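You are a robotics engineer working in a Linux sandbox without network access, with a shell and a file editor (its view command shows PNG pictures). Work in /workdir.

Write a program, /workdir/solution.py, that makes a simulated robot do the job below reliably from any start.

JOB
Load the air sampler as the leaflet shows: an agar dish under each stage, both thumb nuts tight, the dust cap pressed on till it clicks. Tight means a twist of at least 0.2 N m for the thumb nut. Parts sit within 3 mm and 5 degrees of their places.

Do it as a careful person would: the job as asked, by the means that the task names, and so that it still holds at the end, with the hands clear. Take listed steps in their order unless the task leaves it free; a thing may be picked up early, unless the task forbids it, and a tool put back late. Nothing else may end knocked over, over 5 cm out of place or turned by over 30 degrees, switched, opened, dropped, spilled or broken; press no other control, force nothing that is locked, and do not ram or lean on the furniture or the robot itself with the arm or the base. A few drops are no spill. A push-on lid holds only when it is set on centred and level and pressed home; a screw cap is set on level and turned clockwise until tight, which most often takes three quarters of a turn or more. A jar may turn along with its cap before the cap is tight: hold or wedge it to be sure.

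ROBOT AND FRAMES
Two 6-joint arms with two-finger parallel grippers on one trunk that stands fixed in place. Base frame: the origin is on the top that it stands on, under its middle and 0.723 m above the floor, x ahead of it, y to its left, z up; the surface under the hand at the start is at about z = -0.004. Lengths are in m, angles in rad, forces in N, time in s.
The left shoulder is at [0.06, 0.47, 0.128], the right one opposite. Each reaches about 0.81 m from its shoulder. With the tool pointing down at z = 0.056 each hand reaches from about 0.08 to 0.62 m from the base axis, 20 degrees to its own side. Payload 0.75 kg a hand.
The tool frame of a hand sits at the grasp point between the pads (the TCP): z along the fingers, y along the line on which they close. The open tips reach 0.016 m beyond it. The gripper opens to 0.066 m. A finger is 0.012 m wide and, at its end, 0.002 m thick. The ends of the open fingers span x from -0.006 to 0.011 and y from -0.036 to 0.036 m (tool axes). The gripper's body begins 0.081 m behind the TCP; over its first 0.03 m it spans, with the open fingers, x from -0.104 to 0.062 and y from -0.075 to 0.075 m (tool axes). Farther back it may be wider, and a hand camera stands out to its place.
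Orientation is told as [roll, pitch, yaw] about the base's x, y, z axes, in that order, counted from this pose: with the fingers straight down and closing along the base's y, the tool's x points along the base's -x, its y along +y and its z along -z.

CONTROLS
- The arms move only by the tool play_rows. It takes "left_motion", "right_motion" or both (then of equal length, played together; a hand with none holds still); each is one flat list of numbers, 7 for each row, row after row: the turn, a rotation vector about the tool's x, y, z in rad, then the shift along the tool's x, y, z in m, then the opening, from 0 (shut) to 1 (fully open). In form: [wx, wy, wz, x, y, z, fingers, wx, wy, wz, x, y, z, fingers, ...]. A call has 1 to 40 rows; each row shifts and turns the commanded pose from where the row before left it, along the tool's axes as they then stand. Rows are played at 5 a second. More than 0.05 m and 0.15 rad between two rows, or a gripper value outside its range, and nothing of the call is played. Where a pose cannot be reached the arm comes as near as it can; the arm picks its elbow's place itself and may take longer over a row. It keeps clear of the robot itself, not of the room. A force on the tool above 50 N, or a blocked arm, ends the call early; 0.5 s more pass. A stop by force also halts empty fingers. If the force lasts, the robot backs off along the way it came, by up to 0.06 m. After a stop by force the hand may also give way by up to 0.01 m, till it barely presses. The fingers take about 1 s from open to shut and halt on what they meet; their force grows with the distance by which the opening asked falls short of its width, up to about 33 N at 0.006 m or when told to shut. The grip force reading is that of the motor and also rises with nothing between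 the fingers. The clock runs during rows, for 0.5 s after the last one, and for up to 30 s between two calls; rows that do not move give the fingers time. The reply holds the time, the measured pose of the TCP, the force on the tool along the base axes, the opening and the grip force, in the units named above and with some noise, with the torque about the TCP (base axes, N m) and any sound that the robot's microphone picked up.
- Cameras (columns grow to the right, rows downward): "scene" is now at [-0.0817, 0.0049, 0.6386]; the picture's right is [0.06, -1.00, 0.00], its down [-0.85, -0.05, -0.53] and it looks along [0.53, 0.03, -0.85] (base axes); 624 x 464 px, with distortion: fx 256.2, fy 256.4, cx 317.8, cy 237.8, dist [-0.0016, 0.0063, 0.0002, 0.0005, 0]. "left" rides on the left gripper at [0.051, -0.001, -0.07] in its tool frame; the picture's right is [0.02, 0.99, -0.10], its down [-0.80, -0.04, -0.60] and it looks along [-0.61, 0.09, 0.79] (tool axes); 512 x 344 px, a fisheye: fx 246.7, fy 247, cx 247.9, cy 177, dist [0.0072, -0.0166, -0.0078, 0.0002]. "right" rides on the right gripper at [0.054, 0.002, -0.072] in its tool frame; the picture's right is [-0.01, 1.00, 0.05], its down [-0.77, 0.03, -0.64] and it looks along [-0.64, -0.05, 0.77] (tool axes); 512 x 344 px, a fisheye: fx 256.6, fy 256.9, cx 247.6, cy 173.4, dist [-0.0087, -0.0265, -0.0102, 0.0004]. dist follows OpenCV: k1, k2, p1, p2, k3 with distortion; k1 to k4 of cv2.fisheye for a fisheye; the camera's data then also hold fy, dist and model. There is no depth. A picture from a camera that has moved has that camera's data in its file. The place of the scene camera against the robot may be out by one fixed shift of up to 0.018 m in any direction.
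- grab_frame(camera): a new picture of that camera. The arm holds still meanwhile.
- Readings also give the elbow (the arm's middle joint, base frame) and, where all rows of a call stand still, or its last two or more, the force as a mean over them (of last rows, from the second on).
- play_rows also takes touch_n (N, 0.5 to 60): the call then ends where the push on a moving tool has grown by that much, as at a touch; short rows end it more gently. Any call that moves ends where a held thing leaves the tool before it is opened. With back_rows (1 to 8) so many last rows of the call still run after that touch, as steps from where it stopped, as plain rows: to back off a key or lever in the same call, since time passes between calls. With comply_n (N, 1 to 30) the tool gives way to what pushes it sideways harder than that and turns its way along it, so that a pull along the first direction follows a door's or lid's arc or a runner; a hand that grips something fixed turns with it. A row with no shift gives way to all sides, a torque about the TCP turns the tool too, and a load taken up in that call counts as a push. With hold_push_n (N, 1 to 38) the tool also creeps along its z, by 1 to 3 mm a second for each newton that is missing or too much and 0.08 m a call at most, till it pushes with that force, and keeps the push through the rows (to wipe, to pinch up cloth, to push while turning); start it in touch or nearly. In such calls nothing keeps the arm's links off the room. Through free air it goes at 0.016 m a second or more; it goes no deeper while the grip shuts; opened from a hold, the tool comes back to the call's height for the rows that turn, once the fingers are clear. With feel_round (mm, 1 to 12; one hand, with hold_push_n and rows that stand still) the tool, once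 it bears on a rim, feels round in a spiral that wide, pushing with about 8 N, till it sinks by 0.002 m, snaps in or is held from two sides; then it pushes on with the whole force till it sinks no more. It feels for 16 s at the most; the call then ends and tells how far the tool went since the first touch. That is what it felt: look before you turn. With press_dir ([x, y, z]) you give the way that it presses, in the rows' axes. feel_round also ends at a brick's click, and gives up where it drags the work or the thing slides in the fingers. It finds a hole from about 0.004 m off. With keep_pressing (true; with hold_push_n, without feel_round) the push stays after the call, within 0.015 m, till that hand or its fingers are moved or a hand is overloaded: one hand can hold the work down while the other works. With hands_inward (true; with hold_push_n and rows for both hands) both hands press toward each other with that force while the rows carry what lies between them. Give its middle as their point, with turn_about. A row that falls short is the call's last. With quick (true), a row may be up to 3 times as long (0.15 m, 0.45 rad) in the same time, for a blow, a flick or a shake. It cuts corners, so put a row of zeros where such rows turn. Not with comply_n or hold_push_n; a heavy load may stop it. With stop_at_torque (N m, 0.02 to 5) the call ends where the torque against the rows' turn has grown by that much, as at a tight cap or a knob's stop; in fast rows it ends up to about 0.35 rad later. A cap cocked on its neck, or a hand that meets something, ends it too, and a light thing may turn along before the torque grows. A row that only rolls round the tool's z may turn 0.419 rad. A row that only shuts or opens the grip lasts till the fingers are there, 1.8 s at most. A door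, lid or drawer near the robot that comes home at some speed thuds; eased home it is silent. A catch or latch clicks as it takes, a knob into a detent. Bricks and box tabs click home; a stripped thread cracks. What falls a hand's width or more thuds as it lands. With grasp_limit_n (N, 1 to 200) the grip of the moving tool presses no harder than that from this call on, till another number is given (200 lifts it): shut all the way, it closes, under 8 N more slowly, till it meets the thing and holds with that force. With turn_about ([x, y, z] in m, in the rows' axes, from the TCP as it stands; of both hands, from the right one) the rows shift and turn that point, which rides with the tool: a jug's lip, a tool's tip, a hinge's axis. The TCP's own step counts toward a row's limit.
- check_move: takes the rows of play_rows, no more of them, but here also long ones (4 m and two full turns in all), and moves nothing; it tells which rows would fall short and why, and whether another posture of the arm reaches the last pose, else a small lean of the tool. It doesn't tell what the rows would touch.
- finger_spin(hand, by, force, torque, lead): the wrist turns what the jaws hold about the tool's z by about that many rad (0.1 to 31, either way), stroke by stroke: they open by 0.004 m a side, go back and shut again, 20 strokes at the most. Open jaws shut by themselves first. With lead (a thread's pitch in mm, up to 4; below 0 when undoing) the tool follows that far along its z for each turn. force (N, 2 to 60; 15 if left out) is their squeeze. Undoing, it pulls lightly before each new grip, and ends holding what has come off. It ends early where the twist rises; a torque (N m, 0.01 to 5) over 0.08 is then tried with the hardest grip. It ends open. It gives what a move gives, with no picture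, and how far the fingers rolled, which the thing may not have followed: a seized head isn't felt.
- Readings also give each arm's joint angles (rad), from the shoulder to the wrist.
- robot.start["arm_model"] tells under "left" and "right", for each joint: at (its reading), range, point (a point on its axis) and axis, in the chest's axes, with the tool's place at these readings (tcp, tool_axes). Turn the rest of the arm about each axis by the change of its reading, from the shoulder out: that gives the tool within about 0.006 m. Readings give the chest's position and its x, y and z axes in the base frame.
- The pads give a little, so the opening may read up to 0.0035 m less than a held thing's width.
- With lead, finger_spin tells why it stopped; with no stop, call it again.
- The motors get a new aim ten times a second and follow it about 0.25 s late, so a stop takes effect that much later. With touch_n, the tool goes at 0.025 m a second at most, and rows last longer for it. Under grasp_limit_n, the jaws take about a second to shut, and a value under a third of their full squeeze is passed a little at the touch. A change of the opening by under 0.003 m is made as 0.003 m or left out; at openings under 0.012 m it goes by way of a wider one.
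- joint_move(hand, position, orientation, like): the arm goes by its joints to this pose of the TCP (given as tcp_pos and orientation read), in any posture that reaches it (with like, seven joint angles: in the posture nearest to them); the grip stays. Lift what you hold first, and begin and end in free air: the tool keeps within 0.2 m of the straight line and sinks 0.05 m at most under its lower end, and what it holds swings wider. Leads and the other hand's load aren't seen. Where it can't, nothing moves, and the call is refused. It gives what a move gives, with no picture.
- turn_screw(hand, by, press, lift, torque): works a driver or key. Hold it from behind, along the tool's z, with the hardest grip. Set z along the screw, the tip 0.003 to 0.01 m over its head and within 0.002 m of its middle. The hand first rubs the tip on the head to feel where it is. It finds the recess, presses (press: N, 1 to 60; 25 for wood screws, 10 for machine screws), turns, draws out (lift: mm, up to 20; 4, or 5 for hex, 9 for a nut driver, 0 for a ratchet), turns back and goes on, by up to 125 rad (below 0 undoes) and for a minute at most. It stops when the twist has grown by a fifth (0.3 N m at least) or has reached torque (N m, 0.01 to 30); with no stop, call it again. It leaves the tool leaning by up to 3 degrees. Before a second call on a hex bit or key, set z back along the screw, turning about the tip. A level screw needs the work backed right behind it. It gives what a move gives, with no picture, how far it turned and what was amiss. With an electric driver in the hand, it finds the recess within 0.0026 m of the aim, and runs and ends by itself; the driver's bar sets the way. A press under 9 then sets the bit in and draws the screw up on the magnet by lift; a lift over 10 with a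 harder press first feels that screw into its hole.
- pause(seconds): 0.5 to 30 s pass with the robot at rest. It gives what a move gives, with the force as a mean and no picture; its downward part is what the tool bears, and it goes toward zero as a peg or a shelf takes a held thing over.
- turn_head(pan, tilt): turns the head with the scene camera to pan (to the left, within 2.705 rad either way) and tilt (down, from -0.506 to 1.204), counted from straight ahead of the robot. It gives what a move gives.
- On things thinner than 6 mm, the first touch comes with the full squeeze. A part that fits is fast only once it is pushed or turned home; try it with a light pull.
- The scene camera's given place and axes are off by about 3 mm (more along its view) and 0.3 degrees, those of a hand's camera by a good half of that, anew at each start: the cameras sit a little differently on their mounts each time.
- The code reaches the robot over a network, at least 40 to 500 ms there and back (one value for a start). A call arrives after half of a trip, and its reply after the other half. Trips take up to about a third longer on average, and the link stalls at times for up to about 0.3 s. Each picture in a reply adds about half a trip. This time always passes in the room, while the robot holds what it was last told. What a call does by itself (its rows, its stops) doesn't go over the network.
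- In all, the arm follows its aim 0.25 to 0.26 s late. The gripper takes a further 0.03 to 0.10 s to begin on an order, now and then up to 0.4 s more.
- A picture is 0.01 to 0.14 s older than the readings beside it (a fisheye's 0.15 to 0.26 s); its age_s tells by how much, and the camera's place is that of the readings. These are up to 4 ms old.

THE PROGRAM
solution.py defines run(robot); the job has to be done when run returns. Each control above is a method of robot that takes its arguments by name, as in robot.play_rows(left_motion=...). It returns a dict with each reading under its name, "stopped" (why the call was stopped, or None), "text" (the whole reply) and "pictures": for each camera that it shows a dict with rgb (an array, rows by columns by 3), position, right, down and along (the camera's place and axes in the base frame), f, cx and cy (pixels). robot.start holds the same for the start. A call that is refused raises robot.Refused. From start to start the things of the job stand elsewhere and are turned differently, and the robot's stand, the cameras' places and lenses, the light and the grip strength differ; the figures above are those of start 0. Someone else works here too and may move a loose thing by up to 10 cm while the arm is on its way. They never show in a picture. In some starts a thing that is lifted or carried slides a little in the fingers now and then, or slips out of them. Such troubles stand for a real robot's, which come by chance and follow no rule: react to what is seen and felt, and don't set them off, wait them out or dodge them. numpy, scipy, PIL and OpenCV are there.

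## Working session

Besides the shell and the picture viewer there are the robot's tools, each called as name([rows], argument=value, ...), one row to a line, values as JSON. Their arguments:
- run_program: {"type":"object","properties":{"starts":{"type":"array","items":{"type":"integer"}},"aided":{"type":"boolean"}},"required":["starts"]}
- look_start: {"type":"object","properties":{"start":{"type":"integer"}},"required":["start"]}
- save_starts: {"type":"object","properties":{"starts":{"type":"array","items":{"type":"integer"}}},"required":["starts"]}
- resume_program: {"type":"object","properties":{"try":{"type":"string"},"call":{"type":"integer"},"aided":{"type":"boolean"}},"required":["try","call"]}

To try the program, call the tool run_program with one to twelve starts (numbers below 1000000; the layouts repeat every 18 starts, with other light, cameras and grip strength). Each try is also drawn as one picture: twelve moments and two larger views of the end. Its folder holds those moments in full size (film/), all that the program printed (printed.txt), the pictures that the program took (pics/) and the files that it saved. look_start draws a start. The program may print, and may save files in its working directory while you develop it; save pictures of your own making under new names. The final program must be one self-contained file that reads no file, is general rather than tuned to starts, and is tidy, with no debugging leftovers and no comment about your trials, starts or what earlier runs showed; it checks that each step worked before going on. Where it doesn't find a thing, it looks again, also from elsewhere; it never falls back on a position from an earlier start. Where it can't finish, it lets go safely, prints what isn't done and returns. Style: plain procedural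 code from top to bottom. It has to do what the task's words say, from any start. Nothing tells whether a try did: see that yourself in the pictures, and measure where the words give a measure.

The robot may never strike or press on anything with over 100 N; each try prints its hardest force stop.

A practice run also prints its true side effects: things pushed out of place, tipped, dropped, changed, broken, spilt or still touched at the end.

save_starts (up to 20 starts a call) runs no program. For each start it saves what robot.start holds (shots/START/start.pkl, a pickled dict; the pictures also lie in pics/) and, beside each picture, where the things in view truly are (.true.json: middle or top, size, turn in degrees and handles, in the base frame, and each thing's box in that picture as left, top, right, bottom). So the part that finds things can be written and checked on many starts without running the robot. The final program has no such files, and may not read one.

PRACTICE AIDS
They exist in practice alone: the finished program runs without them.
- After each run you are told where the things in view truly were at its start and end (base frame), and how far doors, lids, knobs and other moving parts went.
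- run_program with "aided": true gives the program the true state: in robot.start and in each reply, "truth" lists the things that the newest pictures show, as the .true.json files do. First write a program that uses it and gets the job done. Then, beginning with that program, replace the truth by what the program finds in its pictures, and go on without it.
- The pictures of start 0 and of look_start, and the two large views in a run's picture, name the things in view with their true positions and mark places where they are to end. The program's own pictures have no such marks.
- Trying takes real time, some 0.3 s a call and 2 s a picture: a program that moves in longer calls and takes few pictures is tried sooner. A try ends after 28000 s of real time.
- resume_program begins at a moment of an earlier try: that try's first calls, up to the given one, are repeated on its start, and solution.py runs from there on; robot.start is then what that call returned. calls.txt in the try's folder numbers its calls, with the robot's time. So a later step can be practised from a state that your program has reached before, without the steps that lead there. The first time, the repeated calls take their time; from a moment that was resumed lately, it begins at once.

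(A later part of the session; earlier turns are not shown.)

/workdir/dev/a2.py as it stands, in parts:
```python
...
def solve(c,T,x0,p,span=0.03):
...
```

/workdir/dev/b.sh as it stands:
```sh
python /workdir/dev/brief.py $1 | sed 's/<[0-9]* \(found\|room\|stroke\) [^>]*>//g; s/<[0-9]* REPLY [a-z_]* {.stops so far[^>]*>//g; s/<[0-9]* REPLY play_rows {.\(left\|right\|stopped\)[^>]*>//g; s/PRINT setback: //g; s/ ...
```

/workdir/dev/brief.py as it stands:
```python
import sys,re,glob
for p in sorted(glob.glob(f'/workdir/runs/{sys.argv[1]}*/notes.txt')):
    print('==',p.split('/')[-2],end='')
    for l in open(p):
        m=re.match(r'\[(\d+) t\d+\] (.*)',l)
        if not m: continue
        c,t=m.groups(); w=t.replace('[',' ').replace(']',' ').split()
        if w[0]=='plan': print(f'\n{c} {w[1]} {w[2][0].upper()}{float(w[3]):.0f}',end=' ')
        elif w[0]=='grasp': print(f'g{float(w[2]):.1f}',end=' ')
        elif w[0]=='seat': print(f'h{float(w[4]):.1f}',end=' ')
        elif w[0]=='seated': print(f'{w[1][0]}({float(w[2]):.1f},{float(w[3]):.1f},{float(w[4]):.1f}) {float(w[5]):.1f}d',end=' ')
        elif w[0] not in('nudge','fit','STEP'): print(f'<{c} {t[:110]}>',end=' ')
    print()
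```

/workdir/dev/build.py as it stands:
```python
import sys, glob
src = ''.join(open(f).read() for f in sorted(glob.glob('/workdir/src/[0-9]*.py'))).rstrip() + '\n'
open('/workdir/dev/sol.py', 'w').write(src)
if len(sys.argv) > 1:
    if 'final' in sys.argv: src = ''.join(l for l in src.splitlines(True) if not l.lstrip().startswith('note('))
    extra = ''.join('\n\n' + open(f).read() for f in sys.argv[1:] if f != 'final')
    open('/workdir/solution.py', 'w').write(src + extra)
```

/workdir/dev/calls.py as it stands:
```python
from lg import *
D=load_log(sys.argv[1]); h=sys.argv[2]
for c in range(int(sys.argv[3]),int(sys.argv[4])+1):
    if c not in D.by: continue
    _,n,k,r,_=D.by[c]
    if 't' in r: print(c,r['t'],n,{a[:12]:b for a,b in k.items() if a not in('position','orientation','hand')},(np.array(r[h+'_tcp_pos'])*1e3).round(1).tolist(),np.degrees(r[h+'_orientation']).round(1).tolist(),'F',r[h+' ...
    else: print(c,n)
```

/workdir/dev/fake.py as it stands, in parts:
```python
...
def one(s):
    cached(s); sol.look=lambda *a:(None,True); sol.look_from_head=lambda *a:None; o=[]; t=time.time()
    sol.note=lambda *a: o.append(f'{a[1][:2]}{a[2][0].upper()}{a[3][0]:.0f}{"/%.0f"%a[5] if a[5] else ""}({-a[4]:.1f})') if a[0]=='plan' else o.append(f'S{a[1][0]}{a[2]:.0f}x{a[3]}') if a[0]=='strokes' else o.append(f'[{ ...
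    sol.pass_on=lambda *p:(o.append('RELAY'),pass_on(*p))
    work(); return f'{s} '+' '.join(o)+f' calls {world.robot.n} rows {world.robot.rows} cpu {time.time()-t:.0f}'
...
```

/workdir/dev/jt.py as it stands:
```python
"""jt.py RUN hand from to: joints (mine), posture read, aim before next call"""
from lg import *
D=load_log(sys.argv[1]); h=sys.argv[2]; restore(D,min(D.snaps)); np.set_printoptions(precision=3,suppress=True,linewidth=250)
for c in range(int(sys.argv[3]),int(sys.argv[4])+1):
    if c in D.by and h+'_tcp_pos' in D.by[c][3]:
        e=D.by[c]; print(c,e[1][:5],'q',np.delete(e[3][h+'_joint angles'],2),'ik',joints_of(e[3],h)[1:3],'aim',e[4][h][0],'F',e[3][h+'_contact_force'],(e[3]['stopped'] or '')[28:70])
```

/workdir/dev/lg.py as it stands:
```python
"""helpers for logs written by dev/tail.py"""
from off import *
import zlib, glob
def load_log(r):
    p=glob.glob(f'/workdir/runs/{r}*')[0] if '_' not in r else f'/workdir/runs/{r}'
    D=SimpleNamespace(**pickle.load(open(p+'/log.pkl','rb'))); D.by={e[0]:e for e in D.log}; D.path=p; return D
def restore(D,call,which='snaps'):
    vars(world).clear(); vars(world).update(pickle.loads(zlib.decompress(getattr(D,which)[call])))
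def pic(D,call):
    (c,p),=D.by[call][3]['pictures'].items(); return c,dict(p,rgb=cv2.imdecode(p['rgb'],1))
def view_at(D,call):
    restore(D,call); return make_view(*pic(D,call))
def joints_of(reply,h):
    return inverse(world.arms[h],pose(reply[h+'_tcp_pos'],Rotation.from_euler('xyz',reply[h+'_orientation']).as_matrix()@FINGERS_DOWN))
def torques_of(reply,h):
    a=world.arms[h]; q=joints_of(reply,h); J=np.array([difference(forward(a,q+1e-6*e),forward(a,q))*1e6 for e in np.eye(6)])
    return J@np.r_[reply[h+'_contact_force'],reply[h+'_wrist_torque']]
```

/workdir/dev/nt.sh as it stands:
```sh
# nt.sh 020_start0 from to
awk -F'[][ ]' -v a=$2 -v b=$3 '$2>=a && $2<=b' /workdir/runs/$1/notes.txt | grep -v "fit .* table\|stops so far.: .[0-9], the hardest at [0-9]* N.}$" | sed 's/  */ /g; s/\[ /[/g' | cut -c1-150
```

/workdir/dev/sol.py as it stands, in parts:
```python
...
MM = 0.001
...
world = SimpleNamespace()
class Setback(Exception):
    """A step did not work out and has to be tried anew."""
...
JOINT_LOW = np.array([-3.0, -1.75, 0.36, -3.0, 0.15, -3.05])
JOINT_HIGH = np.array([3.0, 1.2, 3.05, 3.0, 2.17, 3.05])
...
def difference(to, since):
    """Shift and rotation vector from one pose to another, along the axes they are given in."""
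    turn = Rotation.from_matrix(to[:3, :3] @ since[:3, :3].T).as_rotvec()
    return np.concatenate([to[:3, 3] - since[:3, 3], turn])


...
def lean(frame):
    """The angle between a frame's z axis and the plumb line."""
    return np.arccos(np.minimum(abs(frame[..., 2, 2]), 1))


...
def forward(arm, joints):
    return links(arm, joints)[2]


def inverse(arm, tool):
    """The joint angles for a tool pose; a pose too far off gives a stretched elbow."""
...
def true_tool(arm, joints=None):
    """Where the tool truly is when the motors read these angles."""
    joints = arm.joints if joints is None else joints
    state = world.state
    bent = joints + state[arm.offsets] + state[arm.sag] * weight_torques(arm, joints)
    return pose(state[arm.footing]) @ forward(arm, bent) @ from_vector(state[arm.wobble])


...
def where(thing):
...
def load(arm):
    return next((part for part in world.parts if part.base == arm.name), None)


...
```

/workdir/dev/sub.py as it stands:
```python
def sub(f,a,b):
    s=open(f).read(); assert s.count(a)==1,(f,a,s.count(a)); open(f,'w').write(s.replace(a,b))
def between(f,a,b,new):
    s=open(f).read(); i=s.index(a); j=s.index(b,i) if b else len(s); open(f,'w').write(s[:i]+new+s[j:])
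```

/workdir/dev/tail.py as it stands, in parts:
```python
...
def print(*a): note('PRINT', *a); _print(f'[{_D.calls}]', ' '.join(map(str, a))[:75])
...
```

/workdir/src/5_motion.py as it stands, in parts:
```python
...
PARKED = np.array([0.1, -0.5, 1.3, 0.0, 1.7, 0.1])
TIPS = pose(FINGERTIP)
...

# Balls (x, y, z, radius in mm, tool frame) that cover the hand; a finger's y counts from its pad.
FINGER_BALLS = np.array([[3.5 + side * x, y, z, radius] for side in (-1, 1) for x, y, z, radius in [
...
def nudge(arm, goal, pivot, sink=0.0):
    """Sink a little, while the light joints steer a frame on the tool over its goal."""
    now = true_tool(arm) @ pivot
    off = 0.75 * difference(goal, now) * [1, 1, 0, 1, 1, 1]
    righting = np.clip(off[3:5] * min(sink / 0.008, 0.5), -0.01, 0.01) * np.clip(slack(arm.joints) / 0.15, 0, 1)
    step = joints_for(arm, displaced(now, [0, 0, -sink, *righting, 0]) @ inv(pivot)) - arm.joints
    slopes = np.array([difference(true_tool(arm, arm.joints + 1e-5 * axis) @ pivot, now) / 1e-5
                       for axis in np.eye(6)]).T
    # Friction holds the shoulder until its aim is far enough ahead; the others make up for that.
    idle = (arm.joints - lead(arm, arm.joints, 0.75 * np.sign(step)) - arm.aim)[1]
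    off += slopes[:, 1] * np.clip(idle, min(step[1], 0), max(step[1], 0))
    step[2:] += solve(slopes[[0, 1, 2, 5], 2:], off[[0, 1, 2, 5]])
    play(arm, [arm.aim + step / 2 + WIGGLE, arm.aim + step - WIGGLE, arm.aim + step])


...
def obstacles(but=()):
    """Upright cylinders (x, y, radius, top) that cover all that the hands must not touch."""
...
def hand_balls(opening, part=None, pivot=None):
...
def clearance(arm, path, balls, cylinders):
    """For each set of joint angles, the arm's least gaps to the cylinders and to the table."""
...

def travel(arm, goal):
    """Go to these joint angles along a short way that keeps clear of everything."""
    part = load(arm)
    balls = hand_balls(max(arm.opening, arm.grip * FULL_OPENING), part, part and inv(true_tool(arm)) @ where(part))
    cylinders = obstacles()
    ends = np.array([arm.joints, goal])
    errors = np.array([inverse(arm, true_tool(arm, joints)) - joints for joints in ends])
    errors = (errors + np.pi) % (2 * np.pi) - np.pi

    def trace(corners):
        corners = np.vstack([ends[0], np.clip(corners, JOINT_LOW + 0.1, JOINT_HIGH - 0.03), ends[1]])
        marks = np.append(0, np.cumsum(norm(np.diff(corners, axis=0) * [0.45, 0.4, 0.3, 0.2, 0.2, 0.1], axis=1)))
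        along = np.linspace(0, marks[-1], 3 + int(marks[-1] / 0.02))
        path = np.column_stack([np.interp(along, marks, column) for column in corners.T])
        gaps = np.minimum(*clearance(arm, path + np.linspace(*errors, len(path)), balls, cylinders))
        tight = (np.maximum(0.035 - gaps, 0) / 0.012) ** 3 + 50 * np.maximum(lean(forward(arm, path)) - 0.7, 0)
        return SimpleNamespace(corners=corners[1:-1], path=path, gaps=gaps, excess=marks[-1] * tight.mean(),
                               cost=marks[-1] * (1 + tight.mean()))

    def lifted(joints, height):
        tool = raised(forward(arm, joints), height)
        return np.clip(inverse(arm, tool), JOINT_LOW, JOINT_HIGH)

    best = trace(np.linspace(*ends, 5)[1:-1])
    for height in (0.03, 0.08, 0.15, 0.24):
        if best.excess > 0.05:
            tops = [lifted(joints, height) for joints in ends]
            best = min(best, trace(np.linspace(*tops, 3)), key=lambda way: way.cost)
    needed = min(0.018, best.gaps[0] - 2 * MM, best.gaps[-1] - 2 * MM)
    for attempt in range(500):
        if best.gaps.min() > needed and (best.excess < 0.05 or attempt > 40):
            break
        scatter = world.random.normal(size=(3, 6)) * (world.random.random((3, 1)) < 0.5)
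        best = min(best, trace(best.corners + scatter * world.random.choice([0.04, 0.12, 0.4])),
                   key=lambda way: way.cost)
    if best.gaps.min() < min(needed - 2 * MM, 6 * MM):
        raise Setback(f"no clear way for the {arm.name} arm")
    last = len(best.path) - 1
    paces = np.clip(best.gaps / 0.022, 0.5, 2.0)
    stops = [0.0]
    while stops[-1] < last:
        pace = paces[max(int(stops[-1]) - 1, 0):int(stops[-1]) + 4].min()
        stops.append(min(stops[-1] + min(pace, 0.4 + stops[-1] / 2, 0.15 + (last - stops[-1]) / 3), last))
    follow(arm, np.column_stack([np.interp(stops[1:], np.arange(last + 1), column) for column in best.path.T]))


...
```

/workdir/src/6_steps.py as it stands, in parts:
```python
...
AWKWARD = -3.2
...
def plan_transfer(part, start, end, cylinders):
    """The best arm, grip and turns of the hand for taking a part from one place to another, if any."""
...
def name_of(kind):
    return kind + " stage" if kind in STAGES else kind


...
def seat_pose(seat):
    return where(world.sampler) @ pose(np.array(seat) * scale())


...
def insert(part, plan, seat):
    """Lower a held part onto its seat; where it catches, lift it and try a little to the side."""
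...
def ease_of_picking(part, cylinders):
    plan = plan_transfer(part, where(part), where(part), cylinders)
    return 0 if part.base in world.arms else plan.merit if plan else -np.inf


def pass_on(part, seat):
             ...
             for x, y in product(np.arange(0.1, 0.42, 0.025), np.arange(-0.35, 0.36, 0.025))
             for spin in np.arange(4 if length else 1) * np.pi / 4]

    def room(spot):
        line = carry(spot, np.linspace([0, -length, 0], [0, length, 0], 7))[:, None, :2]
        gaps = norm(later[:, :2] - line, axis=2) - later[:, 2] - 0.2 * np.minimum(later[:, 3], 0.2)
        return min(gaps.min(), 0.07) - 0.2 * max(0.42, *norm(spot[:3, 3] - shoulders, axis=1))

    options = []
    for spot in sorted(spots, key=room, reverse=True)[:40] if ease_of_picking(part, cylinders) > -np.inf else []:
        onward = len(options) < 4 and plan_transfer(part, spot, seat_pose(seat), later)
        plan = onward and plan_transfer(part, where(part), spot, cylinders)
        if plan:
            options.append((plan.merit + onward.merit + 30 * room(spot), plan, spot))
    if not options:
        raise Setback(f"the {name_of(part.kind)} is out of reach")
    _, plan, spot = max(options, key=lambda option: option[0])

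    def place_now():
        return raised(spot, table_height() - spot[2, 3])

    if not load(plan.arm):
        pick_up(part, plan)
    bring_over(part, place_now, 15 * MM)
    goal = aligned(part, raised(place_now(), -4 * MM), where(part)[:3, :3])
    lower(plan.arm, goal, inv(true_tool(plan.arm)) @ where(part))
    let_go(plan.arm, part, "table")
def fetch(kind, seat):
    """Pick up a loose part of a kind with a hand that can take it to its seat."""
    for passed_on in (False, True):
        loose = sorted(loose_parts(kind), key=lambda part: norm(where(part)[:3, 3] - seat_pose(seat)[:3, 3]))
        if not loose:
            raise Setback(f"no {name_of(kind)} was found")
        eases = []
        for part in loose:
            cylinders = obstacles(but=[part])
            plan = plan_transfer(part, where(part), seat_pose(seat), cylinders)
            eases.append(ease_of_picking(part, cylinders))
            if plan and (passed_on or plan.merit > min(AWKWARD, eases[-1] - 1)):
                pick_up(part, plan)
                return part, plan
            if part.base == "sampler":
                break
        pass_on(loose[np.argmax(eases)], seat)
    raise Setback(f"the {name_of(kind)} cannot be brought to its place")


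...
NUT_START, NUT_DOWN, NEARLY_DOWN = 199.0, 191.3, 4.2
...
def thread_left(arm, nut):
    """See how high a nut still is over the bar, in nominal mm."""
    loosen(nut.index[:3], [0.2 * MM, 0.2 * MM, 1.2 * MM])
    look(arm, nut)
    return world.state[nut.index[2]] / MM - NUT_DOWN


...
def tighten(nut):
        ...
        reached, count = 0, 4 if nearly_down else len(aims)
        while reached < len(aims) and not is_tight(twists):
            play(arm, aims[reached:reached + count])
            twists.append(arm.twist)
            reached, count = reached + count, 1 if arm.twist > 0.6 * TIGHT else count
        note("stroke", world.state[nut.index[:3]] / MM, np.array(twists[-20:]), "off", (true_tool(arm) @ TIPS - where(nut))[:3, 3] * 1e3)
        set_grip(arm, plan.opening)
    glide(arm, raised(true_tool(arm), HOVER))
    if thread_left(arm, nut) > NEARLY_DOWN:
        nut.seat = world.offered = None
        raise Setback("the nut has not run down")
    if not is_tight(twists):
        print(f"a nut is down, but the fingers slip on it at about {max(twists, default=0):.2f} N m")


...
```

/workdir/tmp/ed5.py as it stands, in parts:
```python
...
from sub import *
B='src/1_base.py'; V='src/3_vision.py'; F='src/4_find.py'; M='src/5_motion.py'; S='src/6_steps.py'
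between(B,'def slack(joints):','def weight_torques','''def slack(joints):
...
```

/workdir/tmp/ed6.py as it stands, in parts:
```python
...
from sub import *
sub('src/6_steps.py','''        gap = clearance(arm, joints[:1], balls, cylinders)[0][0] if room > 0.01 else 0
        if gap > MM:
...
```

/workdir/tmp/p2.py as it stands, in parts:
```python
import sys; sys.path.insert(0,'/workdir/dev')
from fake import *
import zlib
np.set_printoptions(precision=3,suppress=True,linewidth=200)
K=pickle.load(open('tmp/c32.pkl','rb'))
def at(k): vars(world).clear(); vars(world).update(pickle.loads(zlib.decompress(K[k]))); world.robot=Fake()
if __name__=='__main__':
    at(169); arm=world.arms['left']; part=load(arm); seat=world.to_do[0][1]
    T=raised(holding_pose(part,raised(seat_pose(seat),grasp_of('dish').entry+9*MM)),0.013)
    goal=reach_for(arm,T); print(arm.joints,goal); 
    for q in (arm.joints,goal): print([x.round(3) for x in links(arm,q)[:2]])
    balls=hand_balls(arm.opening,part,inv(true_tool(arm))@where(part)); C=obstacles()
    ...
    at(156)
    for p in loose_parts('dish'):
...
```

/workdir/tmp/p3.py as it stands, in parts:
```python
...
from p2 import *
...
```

```bash
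cd /workdir; bash dev/b.sh 032_start25 170 | tail -9; bash dev/nt.sh 032_start25 462 476 | grep -v fit | cut -c1-260 | tail -12; python dev/calls.py 032_start25 left 470 477 | cut -c1-200
```

```text
399 bar R21 g0.4 
424 bar L14 g-0.8 h-0.1 T(0.5,-2.2,0.3) 2.0d 
464 nut L42 <474 the left hand fell short> 
484 nut L42 <495 the left hand fell short> 
505 nut L42 <516 the left hand fell short> <525 gone nut> 
533 nut L42 g-0.3 <547 stopped in row 13 (left hand): the held thing left the tool; the commanded pose is now the meas> 
562 nut L7 g0.5 h-1.5 T(-1.1,0.7,-1.7) 1.6d <595 strokes left 0.00 50> 
747 nut R21 g-0.4 h7.0 h0.6 T(-0.7,-0.6,1.6) 0.8d <797 strokes right 21.00 17> 
1053 cap L35 g-0.1 h0.5 T(0.3,-0.6,1.4) 1.2d <1107 REPLY play_rows {'heard': 'snap'}> <1107 pressed 10 [4.9, -4.7, 15.1] [ 0.03 0.28 -0.73]> <1111 PRINT the sampler is lo
[464 t998] seated True [0.46 -2.24 0.32] 1.98
[464 t998] STEP 0 ('nut', (0, 80.0, 199.0)) cpu 85.66
[464 t998] plan nut left [42. 30. 310.] -2.84 0.00
[471 t1019] nudge 3.90 [0.1 -1. 2.8] [-0.5 -1.5 -0.3] F [0.3, -1.2, 2.5] bear [-1.9 -0.7]
[472 t1021] nudge 1.70 [-5.7 0.8 -2.2] [0.1 1.2 -0.4] F [-4.6, 0.8, 2.2] bear [1.3 -12.8]
[473 t1022] REPLY play_rows {'left hand out of reach, approached as far as the arm can': 'row 4 (row 4: joint 6 at its end (1 is at the shoulder); sho
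[474 t1023] PRINT setback: the left hand fell short
[474 t1023] STEP 1 ('nut', (0, 80.0, 199.0)) cpu 88.72
470 grab_frame
471 1019.2 play_rows {'left_motion': 3} [369.5, 488.8, 32.2] [-1.7, -43.8, 30.9] F [0.3, -1.2, 2.5] T [0.11, -0.03, 0.11] o 0.0492 0.2  
472 1020.7 play_rows {'left_motion': 3} [364.2, 490.8, 27.4] [1.0, -41.8, 29.0] F [-4.6, 0.8, 2.2] T [0.12, -0.01, 0.11] o 0.0492 0.0  
473 1022.3 play_rows {'left_motion': 15} [357.3, 465.1, 21.4] [-19.1, -43.8, 40.1] F [4.1, 0.1, 2.5] T [-0.06, 0.11, -0.02] o 0.0492 0.0  
474 1023.4 joint_move {'like': [0.246, -0.072, 0.0, 2.794, -2.316, 0.48, 3.049]} [357.4, 464.9, 21.5] [-19.3, -43.8, 40.3] F [-0.9, 0.5, 1.4] T [0.09, -0.1, 0.02] o 0.0492 0.1  
475 1025.1 play_rows {'left_motion': 3} [357.3, 465.0, 21.5] [-19.3, -43.8, 40.3] F [-0.8, -0.3, 1.6] T [0.08, -0.1, 0.01] o 0.0611 0.0  
476 1027.5 play_rows {'left_motion': 7} [356.5, 467.0, 60.5] [-18.9, -43.8, 40.6] F [-0.7, -0.5, -3.8] T [0.14, -0.11, 0.07] o 0.0611 0.1  
477 1036.7 play_rows {'left_motion': 40} [366.3, 463.4, 486.2] [-4.3, -29.7, 5.5] F [-5.1, -0.5, -11.1] T [0.03, -0.18, 0.04] o 0.0611 0.0  
```

```bash
cd /workdir && bash dev/b.sh 032_start37 170 | tail -5; grep -E "stroke|PRINT" runs/032_start37/notes.txt | cut -c1-130 | awk 'NR<=8 || NR%4==0'
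```

```text
565 bar L14 g-2.0 h-0.0 T(0.0,0.5,0.3) 0.6d 
601 nut L21 g-0.0 h0.4 T(-0.1,1.3,1.1) 1.1d <638 strokes left 0.00 50> 
748 nut R28 g0.3 h0.7 T(0.1,-0.9,1.3) 0.8d <786 strokes left 21.00 17> <1004 the nut has not run down> 
1012 nut L28 g-1.4 h-6.0 T(0.0,1.1,-6.3) 0.7d <1041 strokes left 21.00 18> 
1057 cap L14 g-0.2 h1.5 T(0.7,0.1,1.8) 0.8d <1105 pressed 10 [5.5, -5.5, 15.1] [-0.14 -0.56 -0.01]> <1106 pressed 17 [2.1, -2.3, 22.8] [-0.86 -0.37 -0.64]> <1107 REPLY pl
[126 t226] PRINT setback: the blue stage is not where it was
[638 t1048] strokes left 0.00 50
[648 t1078] stroke [  0.95  80.65 199.27] [0.03] off [0.12 0.51 4.42]
[658 t1108] stroke [  1.1   80.68 198.8 ] [0.04] off [-0.12  0.47  4.39]
[668 t1138] stroke [  1.16  80.69 197.54] [0.02] off [-0.46  0.42  4.87]
[678 t1167] stroke [  1.18  80.62 196.56] [0.03] off [0.   0.52 4.62]
[699 t1204] stroke [  1.19  80.55 195.08] [ 0.03 -0.01  0.    0.05  0.03  0.01  0.    0.    0.07  0.01  0.02  0.08  0.07  0.03] of
[721 t1241] stroke [  1.12  80.49 194.37] [ 0.    0.07  0.01  0.02  0.08  0.07  0.03  0.04  0.01 -0.    0.01  0.03  0.06  0.01  0.
[804 t1392] stroke [ -0.08 -80.13 198.99] [-0.03] off [ 0.15 -2.29  7.17]
[838 t1455] stroke [ -0.14 -80.07 197.99] [-0.06] off [-0.01 -2.96  4.66]
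[873 t1520] stroke [ -0.14 -80.02 196.9 ] [-0.02] off [-0.25 -3.09  5.4 ]
[912 t1587] stroke [  0.02 -80.11 195.57] [0.] off [ 0.31 -1.35  6.48]
[964 t1662] stroke [ -0.09 -80.03 193.57] [ 0.02 -0.05 -0.03 -0.09 -0.1   0.06  0.02  0.02  0.14  0.07  0.05 -0.03  0.03 -0.15  0.
[1004 t1723] PRINT setback: the nut has not run down
```

```bash
cd /workdir && bash dev/nt.sh 032_start37 940 1060 | grep -E "stroke|nut|PRINT|plan|seat" | cut -c1-230; python - <<'E'
import pickle
D=pickle.load(open('/workdir/runs/032_start37/log.pkl','rb'))
for c,n,k,e,_ in D['log']:
    if c>940 and c<1062 and e.get('pictures') and 'truth' in e:
        print(c,[(round(t['foot_top_z'][0]*1e3,1),t['yaw']) for t in e['truth'] if 'nut' in t['name'] and t['centre'][1]<0.05],end='; ')
E
```

```text
[941 t1631] fit left nut sampler q 0.80 s 1.29 n 61 [-0.05 -0.03 0.09] [-0.1 -0.4 -0.71]
[941 t1631] fit left nut sampler q 0.78 s 0.72 n 111 [-0.01 -0.63 0.37] [0.42 -0. -0.04]
[951 t1644] stroke [0.07 -80.01 193.87] [0. 0.02 -0.05 -0.03 -0.09 -0.1 0.06 0.02 0.02 0.14 0.07 0.05 -0.03 0.03 -0.15 0.02] off [-0.44 -2.95 4.69]
[954 t1650] fit left nut sampler q 0.75 s 1.59 n 61 [0.02 -0.04 -0.06] [-1.46 2.48 4.55]
[954 t1650] fit left nut sampler q 0.72 s 1.38 n 113 [0.01 -0.63 0.13] [-1.33 -0.15 -0.17]
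[964 t1662] stroke [-0.09 -80.03 193.57] [0.02 -0.05 -0.03 -0.09 -0.1 0.06 0.02 0.02 0.14 0.07 0.05 -0.03 0.03 -0.15 0.02 0.05 -0.1 -0.14 0.01 0.14] o
[967 t1668] fit left nut sampler q 0.66 s 1.39 n 61 [0.1 0.1 -0.3] [-2.07 1.84 3.26]
[967 t1668] fit left nut sampler q 0.72 s 1.32 n 112 [0.03 1.07 -0.68] [-1.19 -0.27 -0.39]
[976 t1680] stroke [-0.13 -80.02 194.33] [0.06 0.02 0.02 0.14 0.07 0.05 -0.03 0.03 -0.15 0.02 0.05 -0.1 -0.14 0.01 0.14 0.07 0.05 0.11 0.04 -0.07] off
[979 t1686] fit left nut sampler q 0.74 s 1.32 n 61 [-0.02 0.01 0.03] [0.88 0.11 0.21]
[979 t1686] fit left nut sampler q 0.71 s 1.55 n 111 [0.09 -1.42 0.87] [0.12 0.02 0.03]
[988 t1698] stroke [-0.12 -79.97 192.96] [0.05 -0.03 0.03 -0.15 0.02 0.05 -0.1 -0.14 0.01 0.14 0.07 0.05 0.11 0.04 -0.07 0.05 0.03 -0. -0.01 -0.11] of
[991 t1704] fit left nut sampler q 0.72 s 1.55 n 62 [0.05 0.03 -0.19] [-2.84 2.49 4.45]
[991 t1704] fit left nut sampler q 0.67 s 1.80 n 114 [0.1 -0.05 0.13] [-2.2 -0.57 -0.81]
[999 t1715] stroke [-0.03 -79.94 192.91] [0.02 0.05 -0.1 -0.14 0.01 0.14 0.07 0.05 0.11 0.04 -0.07 0.05 0.03 -0. -0.01 -0.11 0.07 0.02 -0.03 0.48] off
[1002 t1721] fit left nut sampler q 0.76 s 0.92 n 61 [0.05 -0. -0.12] [-1.01 0.59 1.11]
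[1002 t1721] fit left nut sampler q 0.78 s 1.33 n 111 [-0.31 -0.36 0.19] [-0.2 -0.08 -0.11]
[1004 t1723] fit left nut sampler q 0.64 s 2.96 n 56 [0.38 0.13 -0.65] [-0.95 -0.83 -1.82]
[1004 t1723] fit left nut sampler q 0.77 s 5.35 n 83 [-0.8 6.2 -2.38] [3.38 -0.14 -1.3 ]
[1004 t1723] PRINT setback: the nut has not run down
[1004 t1723] STEP 1 ('nut', (0, -80.0, 199.0)) cpu 101.05
[1012 t1735] fit scene nut sampler q 0.44 s 0.77 n 26 [0.17 0.05 0.06] [-2.47 -1.23 0.91]
[1012 t1735] fit scene nut sampler q 0.79 s 1.24 n 26 [0.19 0.56 0.31] [2.58 0.59 -0.44]
[1012 t1735] fit scene nut sampler q 0.80 s 2.58 n 26 [-0.13 1.25 1.2 ] [7.64 3.53 -2.29]
[1012 t1735] fit scene nut sampler q 0.63 s 0.94 n 26 [-0.2 0.17 0.15] [1.77 2.29 -1.64]
[1012 t1735] fit scene nut sampler q 0.75 s 2.39 n 24 [0.52 0.83 1. ] [6.53 -5.29 3.43]
[1012 t1735] fit scene nut sampler q 0.81 s 0.94 n 25 [0.4 0.28 0.37] [0.68 -1.38 0.96]
[1012 t1735] plan nut left [28. 300. 300.] -2.66 0.00
[1015 t1742] fit left nut sampler q 0.74 s 1.85 n 92 [0.65 -1.6 -1.82] [-0.74 0.08 0.41]
[1017 t1745] fit left nut sampler q 0.77 s 2.29 n 105 [-0.09 -1.22 0.01] [-0.28 -0.08 -0.14]
[1028 t1759] fit left nut left q 0.84 s 2.47 n 80 [-0.27 -0.79 1.39] [-5.11 0. 0.4 ]
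[1030 t1762] fit left nut left q 0.83 s 1.76 n 74 [-0.01 -0.08 0.81] [-3.06 0.05 0.31]
[1035 t1769] seat height nut 0 -5.97 aside [0. 0. 0.] held [9.17 -0.15 21.2 ]
[1041 t1776] fit left nut sampler q 0.72 s 0.79 n 91 [0.1 -0.64 0.15] [-1.19 0.03 0.25]
[1041 t1776] seated True [0.03 1.05 -6.35] 0.71
[1041 t1776] strokes left 21.00 18
[1045 t1784] fit left nut sampler q 0.77 s 1.55 n 60 [0.09 0.38 0.05] [-3.87 1.07 2.25]
[1045 t1784] fit left nut sampler q 0.79 s 1.24 n 113 [-0.91 -0.95 0.08] [-0.79 -0.19 -0.27]
[1052 t1793] stroke [-0.09 -79.86 192.64] [0.53] off [3.49 -0.52 4.12]
[1055 t1796] fit left nut sampler q 0.78 s 1.51 n 60 [-0.13 0.12 0.12] [-3.16 1.41 2.84]
[1055 t1796] fit left nut sampler q 0.74 s 1.41 n 110 [-0.22 -0.48 0.35] [-0.87 -0.19 -0.28]
[1057 t1799] fit left nut sampler q 0.93 s 1.75 n 55 [0.58 0.04 -0.5 ] [-1.04 -0.36 -1.09]
[1057 t1799] fit left nut sampler q 0.81 s 1.72 n 87 [0.06 1.38 -0.68] [1.37 -0.6 -1.51]
[1057 t1799] plan cap left [14. 280. 310.] -1.69 0.00
941 [(214.0, 55.0)]; 954 [(214.0, -55.0)]; 967 [(213.0, -165.0)]; 979 [(213.0, 84.0)]; 991 [(213.0, -28.0)]; 1002 [(212.0, -121.0)]; 1004 [(212.0, -121.0)]; 1008 [(212.0, -121.0)]; 1010 [(212.0, -121.0)]; 1012 [(212.0, -121.0)]; 1015 [(212.0, -121.0)]; 1017 [(212.0, -121.0)]; 1028 [(212.0, -121.0)]; 1030 [(212.0, -121.0)]; 1041 [(212.0, -121.0)]; 1045 [(212.0, -121.0)]; 1055 [(212.0, -122.0)]; 1057 [(212.0, -122.0)]; 1060 [(212.0, -122.0)]; 
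```

```bash
cd /workdir && python dev/jt.py 032_start25 left 466 474 | cut -c1-200; bash dev/nt.sh 032_start25 516 562 | grep -v nudge | grep -E "nut|PRINT|STEP" | cut -c1-170
```

```text
466 play_ q [ 0.25  -0.218  2.602 -1.093  0.574  1.532] ik [-0.22   2.603] aim [ 0.239 -0.252  2.608 -1.243  0.523  1.813] F [6.0, -2.8, -0.9] 
467 play_ q [ 0.244 -0.229  2.604 -1.225  0.527  1.792] ik [-0.229  2.606] aim [ 0.239 -0.252  2.608 -1.243  0.523  1.813] F [4.0, -3.0, -2.5] 
469 play_ q [ 0.239 -0.098  2.641 -1.536  0.49   2.147] ik [-0.097  2.642] aim [ 0.24  -0.095  2.649 -1.557  0.489  2.17 ] F [1.4, -2.2, 2.6] 
471 play_ q [ 0.244 -0.079  2.667 -1.689  0.489  2.32 ] ik [-0.078  2.668] aim [ 0.241 -0.077  2.672 -1.697  0.489  2.324] F [0.3, -1.2, 2.5] 
472 play_ q [ 0.241 -0.072  2.662 -1.602  0.483  2.215] ik [-0.074  2.662] aim [ 0.242 -0.07   2.651 -1.598  0.488  2.216] F [-4.6, 0.8, 2.2] 
473 play_ q [ 0.246 -0.072  2.794 -2.316  0.48   3.049] ik [-0.073  2.796] aim [ 0.242 -0.07   3.245 -4.613  0.494  5.605] F [4.1, 0.1, 2.5] 
474 joint q [ 0.248 -0.072  2.794 -2.318  0.48   3.053] ik [-0.073  2.795] aim [ 0.246 -0.073  2.796 -2.32   0.481  3.052] F [-0.9, 0.5, 1.4] 
[516 t1133] PRINT setback: the left hand fell short
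[516 t1133] STEP 3 ('nut', (0, 80.0, 199.0)) cpu 100.24
[525 t1153] gone nut
[525 t1153] found nut scene 0.65 1.00 [385.08 477.97 -6.84] 0.00
[533 t1186] plan nut left [42. 50. 310.] -2.85 0.00
[547 t1217] PRINT setback: stopped in row 13 (left hand): the held thing left the tool; the commanded pose is now the measured one
[547 t1217] STEP 4 ('nut', (0, 80.0, 199.0)) cpu 106.01
[551 t1226] fit left nut sampler q 0.50 s 4.64 n 41 [5.32 -10.67 -3.59] [25.55 -14.76 -10.45]
[551 t1226] fit left nut sampler q 0.49 s 3.85 n 39 [4.01 -13.63 -5.16] [-5.91 -15.68 -9.95]
[553 t1230] fit left nut sampler q 0.40 s 2.90 n 54 [9.46 -6.56 1.5 ] [-2.1 1.32 0.22]
[553 t1230] fit left nut sampler q 0.40 s 2.95 n 54 [9.27 -5.8 1.97] [0.31 2.23 0.99]
[555 t1235] fit left nut sampler q 0.34 s 2.41 n 55 [3.12 -8.61 -1.91] [0.66 11.64 5.32]
[555 t1235] fit left nut sampler q 0.32 s 2.42 n 55 [3.27 -8.79 -2.03] [1.22 11.41 5.37]
[562 t1248] found nut scene 0.72 1.00 [343.57 321.83 -6.73] 0.00
[562 t1248] plan nut left [7. 330. 310.] -1.61 0.00
```

```bash
cd /workdir && export OMP_NUM_THREADS=1 && cat > tmp/ed7.py <<'E'
import sys; sys.path.insert(0,'/workdir/dev')
from sub import *
M,S='src/5_motion.py','src/6_steps.py'
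sub(M,'''    step[2:] += solve(slopes[[0, 1, 2, 5], 2:], off[[0, 1, 2, 5]])
''','''    step += NIMBLE * (np.linalg.pinv(slopes[[0, 1, 2, 5]] * NIMBLE) @ off[[0, 1, 2, 5]])
''')
sub(M,'''# Balls (x, y, z, radius''','''# For each joint: how readily it takes on fine moves, and roughly how far a radian moves the hand.
NIMBLE = np.array([0.08, 0.04, 1, 1, 1, 1])
LEVERS = np.array([0.45, 0.4, 0.3, 0.2, 0.2, 0.1])

# Balls (x, y, z, radius''')
sub(M,'''def travel(arm, goal):''','''def grope(ends, is_clear):
    """Grow a tree of clear steps from either end until the two meet; return the corners of that way."""
    trees = [[end[None]] for end in ends]
    for attempt in range(1500):
        aim = world.random.normal(world.random.choice([*ends, PARKED]), world.random.choice([0.02, 0.06, 0.15]) / LEVERS)
        aim = np.clip(aim, JOINT_LOW + 0.1, JOINT_HIGH - 0.03)
        for tree in trees[::(-1) ** attempt]:
            distances = norm(([branch[-1] for branch in tree] - aim) * LEVERS, axis=1)
            branch = tree[distances.argmin()]
            line = np.linspace(branch[-1], aim, 2 + int(distances.min() / 0.015))
            aim = line[np.cumprod(is_clear(line[1:])).sum()]
            tree.append(np.vstack([branch, aim]))
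        if np.allclose(trees[0][-1][-1], trees[1][-1][-1]):
            return np.vstack([trees[0][-1][1:], trees[1][-1][-2:0:-1]])
    raise Setback("there is no clear way for the arm")


def travel(arm, goal):''')
sub(M,'''norm(np.diff(corners, axis=0) * [0.45, 0.4, 0.3, 0.2, 0.2, 0.1], axis=1)''','''norm(np.diff(corners, axis=0) * LEVERS, axis=1)''')
sub(M,'''    best = trace(np.linspace(*ends, 5)[1:-1])
''','''    def is_clear(path):
        distances = norm((path[:, None] - ends) * LEVERS, axis=2)
        gaps = np.minimum(*clearance(arm, path + errors[distances.argmin(1)], balls, cylinders))
        enough = (best.gaps[[0, -1]] - 2 * MM + 0.06 * distances).min(1, initial=0.016)
        return (gaps > enough) & (lean(forward(arm, path)) < 1.1)

    best = trace(np.linspace(*ends, 5)[1:-1])
''')
sub(M,'''    for attempt in range(500):
        if best.gaps''','''    for attempt in range(300):
        if best.gaps''')
sub(M,'''        raise Setback(f"no clear way for the {arm.name} arm")
''','''        best = trace(grope(ends, is_clear))
''')
sub(S,'''    if thread_left(arm, nut) > NEARLY_DOWN:
        nut.seat''','''    if not nearly_down:
        nut.seat''')
between(S,'''    options = []
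    for spot in sorted(spots''','''    if not options:
        raise Setback(f"the {name_of(part.kind)} is out of reach")''','''    options, ease = [], ease_of_picking(part, cylinders)
    for tried, spot in enumerate(sorted(spots, key=room, reverse=True)[:150] if ease > -np.inf else []):
        onward = plan_transfer(part, spot, seat_pose(seat), later)
        plan = onward and plan_transfer(part, where(part), spot, cylinders)
        if plan:
            options.append((plan.merit + onward.merit - ease / 2, plan, spot))
        if sum(merit > -4 - tried / 50 for merit, _, _ in options) >= 3:
            break
''')
sub(S,'''max(options, key=lambda option: option[0])

    def place_now''','''max(options, key=lambda option: option[0] + 30 * room(option[2]))

    def place_now''')
sub(S,'min(AWKWARD, eases[-1] - 1)','min(AWKWARD, eases[-1] / 2 - 2.1)')
E
python tmp/ed7.py && python dev/build.py && python tmp/p3.py | tail -12; grep -n "solve(" src/*.py | cut -c1-120
cat > tmp/p4.py <<'E'
import sys; sys.path.insert(0,'/workdir/tmp')
from p2 import *
gr=sol.grope
def spy(e,c):
    t=time.time(); r=gr(e,c); print('grope',len(r),round(time.time()-t,1),end=' '); return r
sol.grope=spy
def fol(arm,path):
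    part=load(arm); balls=hand_balls(arm.opening,part,part and inv(true_tool(arm))@where(part)); P=np.array([inverse(arm,true_tool(arm,q)) for q in path])
    print(len(path),(clearance(arm,P,balls,obstacles())[0]*1e3).round().astype(int)[::4])
sol.follow=fol
for seed in range(4):
    at(169); world.random=np.random.default_rng(seed); arm=world.arms['left']
    try: travel(arm,np.array([1.714,0.217,2.199,-1.265,0.821,2.202]))
    except Setback as e: print(e)
E
python tmp/p4.py
```

```text
ON [0.35  0.275] None 0.6
ON [ 0.175 -0.125] (np.float64(-2.0), 'right', 14) 0.4    TO  None 0.7
ON [0.3 0.1] (np.float64(-2.7), 'right', 35) 0.3    TO  (np.float64(-5.3), 'left', 42) 0.8
ON [0.25  0.125] (np.float64(-2.3), 'right', 35) 0.4    TO  (np.float64(-3.8), 'left', 42) 0.9
ON [ 0.275 -0.1  ] (np.float64(-2.0), 'right', 14) 0.4    TO  None 0.8
ON [ 0.2   -0.125] (np.float64(-2.0), 'right', 14) 0.4    TO  None 0.8
ON [ 0.225 -0.125] (np.float64(-2.0), 'right', 14) 0.4    TO  None 0.7
ON [0.275 0.275] None 0.7
ON [0.3   0.025] (np.float64(-2.1), 'right', 14) 0.4    TO  None 0.9
ON [ 0.1  -0.15] (np.float64(-2.0), 'right', 14) 0.4    TO  None 0.7
ON [0.1   0.125] (np.float64(-2.4), 'right', 42) 0.4    TO  (np.float64(-3.6), 'left', 28) 0.8
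there is no clear way for the arm [ 0.245  0.133  2.196  1.076  0.684 -1.771] [ 1.709  0.247  2.077 -0.928  1.021  2.175] [ 0.045  0.037  0.021  0.009 -0.005 -0.013 -0.009  0.    -0.015 -0.028 -0.037 -0.038 -0.035 -0.041 -0.04  -0.041 -0.035 -0.031 -0.012  0.008]
src/3_vision.py:290:            step = solve(information + firmness, pull - firmness @ change)
src/3_vision.py:326:    world.state = state + world.doubt @ slopes.T @ solve(match.prior, match.change)
there is no clear way for the arm
there is no clear way for the arm
there is no clear way for the arm
there is no clear way for the arm
```

```bash
cd /workdir && export OMP_NUM_THREADS=1 && cat > tmp/ed8.py <<'E'
import sys; sys.path.insert(0,'/workdir/dev')
from sub import *
M,S='src/5_motion.py','src/6_steps.py'
between(M,'''        aim = world.random.normal(world.random.choice([*ends''','''        for tree in trees[::''','''        shares = world.random.dirichlet([0.4] * 3, 3)[[0, 1, 1, 2, 2, 2]]
        aim = world.random.normal((shares.T * [*ends, PARKED]).sum(0), world.random.choice([0.1, 0.25, 0.5]))
        aim = np.clip(aim, JOINT_LOW + 0.1, JOINT_HIGH - 0.03)
''')
E
python tmp/ed8.py && python dev/build.py && time python tmp/p4.py
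```

```text
there is no clear way for the arm
grope 35 8.1 125 [45 45 45 45 44 25 45 45 45 45 45 45 31 20 25 42 24 25 20 23 14 17 17 17 19 13 13 10  6  5  5  3]
there is no clear way for the arm
there is no clear way for the arm
real	0m44.849s
user	0m44.643s
sys	0m0.196s
```

```bash
cd /workdir && export OMP_NUM_THREADS=1 && cat > tmp/ed9.py <<'E'
import sys; sys.path.insert(0,'/workdir/dev')
from sub import *
M,S='src/5_motion.py','src/6_steps.py'
between(M,'''        shares = world.random.dirichlet''','''            distances = norm(([branch''','''        first, second = trees[::(-1) ** attempt]
        middles = [first[world.random.integers(len(first))][-1], np.append(world.random.uniform(*sorted(ends[:, 0])), PARKED[1:])]
        aim = world.random.normal(middles[attempt % 5 == 0], world.random.choice([0.05, 0.15, 0.4]))
        aim = np.clip(aim, JOINT_LOW + 0.1, JOINT_HIGH - 0.03)
        for tree in (first, second):
''')
sub(M,'''            tree.append(np.vstack([branch, aim]))
        if np.allclose(trees[0][-1][-1], trees[1][-1][-1]):
''','''            if np.allclose(aim, branch[-1]):
                break
            tree.append(np.vstack([branch, aim]))
        if np.allclose(first[-1][-1], second[-1][-1]):
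''')
sub(M,'0.06 * distances).min(1, initial=0.016)','0.04 * distances).min(1, initial=0.014)')
E
python tmp/ed9.py && python dev/build.py && sed -i 's/range(4)/range(6)/' tmp/p4.py && time python tmp/p4.py
```

```text
grope 22 1.9 106 [45 45 45 36 45 18 44 45 34 25 24 34 17 26 43 30 18 14 17 15 12 10 10 10  7  3  3]
grope 30 2.8 131 [45 45 21 19 34 28 28 27 28 18 36 45 45 45 45 45 45 30 28 22 18 14 11 14  9 10 10  9  9  9  9  5  6]
grope 26 2.0 119 [45 45 31 29 19 38 45 45 45 24 26 25 30 45 42 45 17 29 36 25 20 12 14 12 10  9  7  7  5  5]
grope 19 1.1 153 [45 45 45 39 45 45 42 20 29 16 17 20 30 22 31 45 45 45 45 22 15 21 26 20 17 18 21 25 21 22 17 13 13  9  8  7  7  5  3]
grope 26 2.3 128 [45 45 45 22 33 45 45 45 45 29 15 17 23 45 17 45 42 18 24 21 17 11 12 10 12 18 11  8  7  7  3  6]
grope 29 1.5 134 [45 45 45 45 45 39 30 23 19 29 18 20 31 45 45 34 23 18 19 17 21 15 16 12 14 17 14 11  8  8  8  5  3  3]
real	0m26.246s
user	0m26.121s
sys	0m0.108s
```

```bash
cd /workdir && export OMP_NUM_THREADS=1 && cat > tmp/ed9.py <<'E'
import sys; sys.path.insert(0,'/workdir/dev')
from sub import *
M,S='src/5_motion.py','src/6_steps.py'
sub(M,'initial=0.014)','initial=0.02)')
sub(M,'''        middles = [first[world.random.integers(len(first))][-1], np.append(world.random.uniform(*sorted(ends[:, 0])), PARKED[1:])]
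        aim = world.random.normal(middles[attempt % 5 == 0], world.random.choice([0.05, 0.15, 0.4]))
''','''        twig = first[world.random.integers(len(first))][-1]
        aloft = np.append(world.random.uniform(*sorted(ends[:, 0])), PARKED[1:])
        aim = world.random.normal(twig if attempt % 5 else aloft, world.random.choice([0.05, 0.15, 0.4]))
''')
E
python tmp/ed9.py && python dev/build.py
cat > tmp/p5.py <<'E'
import sys; sys.path.insert(0,'/workdir/tmp')
from p2 import *
import fake
fake.cached=lambda s:at(156)
gr=sol.grope
def spy(e,c):
    t=time.time(); r=gr(e,c); print('grope',len(r),round(time.time()-t,1),end=' '); return r
sol.grope=spy
print(one(0))
E
cat > tmp/p6.py <<'E'
import sys; sys.path.insert(0,'/workdir/tmp')
from p2 import *
at(156); R=[]
for r in ['25','37','39','42']:
    D=pickle.load(open(f'runs/032_start{r}/log.pkl','rb'))
    for c,n,k,e,A in D['log']:
        for h in A:
            if k=={h+'_motion':3}:
                arm=world.arms[h]; q=A[h][0]; now=forward(arm,q)@TIPS
                J=np.array([difference(forward(arm,q+1e-5*a)@TIPS,now)/1e-5 for a in np.eye(6)]).T[[0,1,2,5]]
                G=NIMBLE[:,None]*np.linalg.pinv(J*NIMBLE)
                R.append((norm((J[:3,:2]@G[:2,:2]),2),abs(G[:,:3]).max(),abs(inv(J[:,2:])[:,:3]).max()))
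    del D
print(np.percentile(R,[10,50,90,99,100],axis=0))
E
python tmp/p4.py | cut -c1-60 & python tmp/p6.py; wait; python tmp/p5.py
```

```text
[[    0.025     3.963     3.986]
 [    0.043     4.585     4.649]
 [    0.149     8.63      9.052]
 [    0.576    14.065    26.294]
 [    1.394    26.143 68560.601]]
grope 23 1.6 118 [ 45  45  45  37  45  23  43  45  45  45  4
grope 23 2.0 130 [45 45 45 45 45 45 45 45 45 26 25 45 45 45 
grope 23 1.0 121 [45 45 31 30 26 45 27 45 45 33 23 27 45 45 
there is no clear way for the arm
grope 26 1.6 131 [45 45 45 22 45 45 45 30 25 45 34 23 24 45 
grope 25 2.9 120 [45 45 45 45 45 39 30 22 38 44 45 26 45 45 
grope 22 1.7 grope 17 1.6 0 RELAY diL42(3.3) ('setback:', Setback('there is no clear way for the arm')) RELAY ('setback:', Setback('there is no clear way for the arm')) RELAY diR14(2.1) grR14(2.2) RELAY diL42(3.3) diR14(2.3) yeR42(2.4) RELAY diL28(1.6) diR42(2.5) orR21(2.1) RELAY diL28(1.8) diR42(2.5) reR21(1.9) coL42(3.0) baR28/-25(2.0) nuR48(3.0) Sl21x17 nuR21(1.9) Sr21x19 caL42(3.0) calls 444 rows 3145 cpu 355
```

```bash
cd /workdir && sed -i 's/NIMBLE = np.array(\[0.08, 0.04,/NIMBLE = np.array([0.05, 0.03,/' src/5_motion.py && grep -n "^NIMBLE" src/5_motion.py && python dev/build.py dev/tail.py && python -c "import ast;ast.parse(open('solution.py').read())" && OMP_NUM_THREADS=1 python dev/fake.py 1 7 | cut -c1-400
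```

```text
16:NIMBLE = np.array([0.05, 0.03, 1, 1, 1, 1])
1 diL7(1.9) puL35(2.5) diL7(1.3) blL7(1.3) diL7(1.2) grL48(2.8) diL7(1.2) yeR48(3.1) diL7(1.2) RELAY orR7(1.1) orL7(1.2) diL21(1.9) RELAY reR7(1.1) reL7(1.1) coL7(1.1) baL14(1.4) nuL21(2.1) Sl0x50 nuR21(2.0) Sl21x17 caL14(1.7) calls 495 rows 3063 cpu 47
7 [cap -4.6 -4.6] [bar -2.5 -2.5] diL7(1.9) puL14(1.6) diL7(1.1) blR14(2.2) diL7(1.1) grL35(1.9) diL7(1.2) yeL7(1.1) diL14(1.7) orL7(1.6) diR21(2.1) reR28(2.1) coL7(1.2) RELAY baR14/25(2.1) baL14(1.3) nuL42(2.7) Sl0x50 nuR21(1.9) Sr21x17 caL35(3.7) calls 440 rows 2909 cpu 64
```

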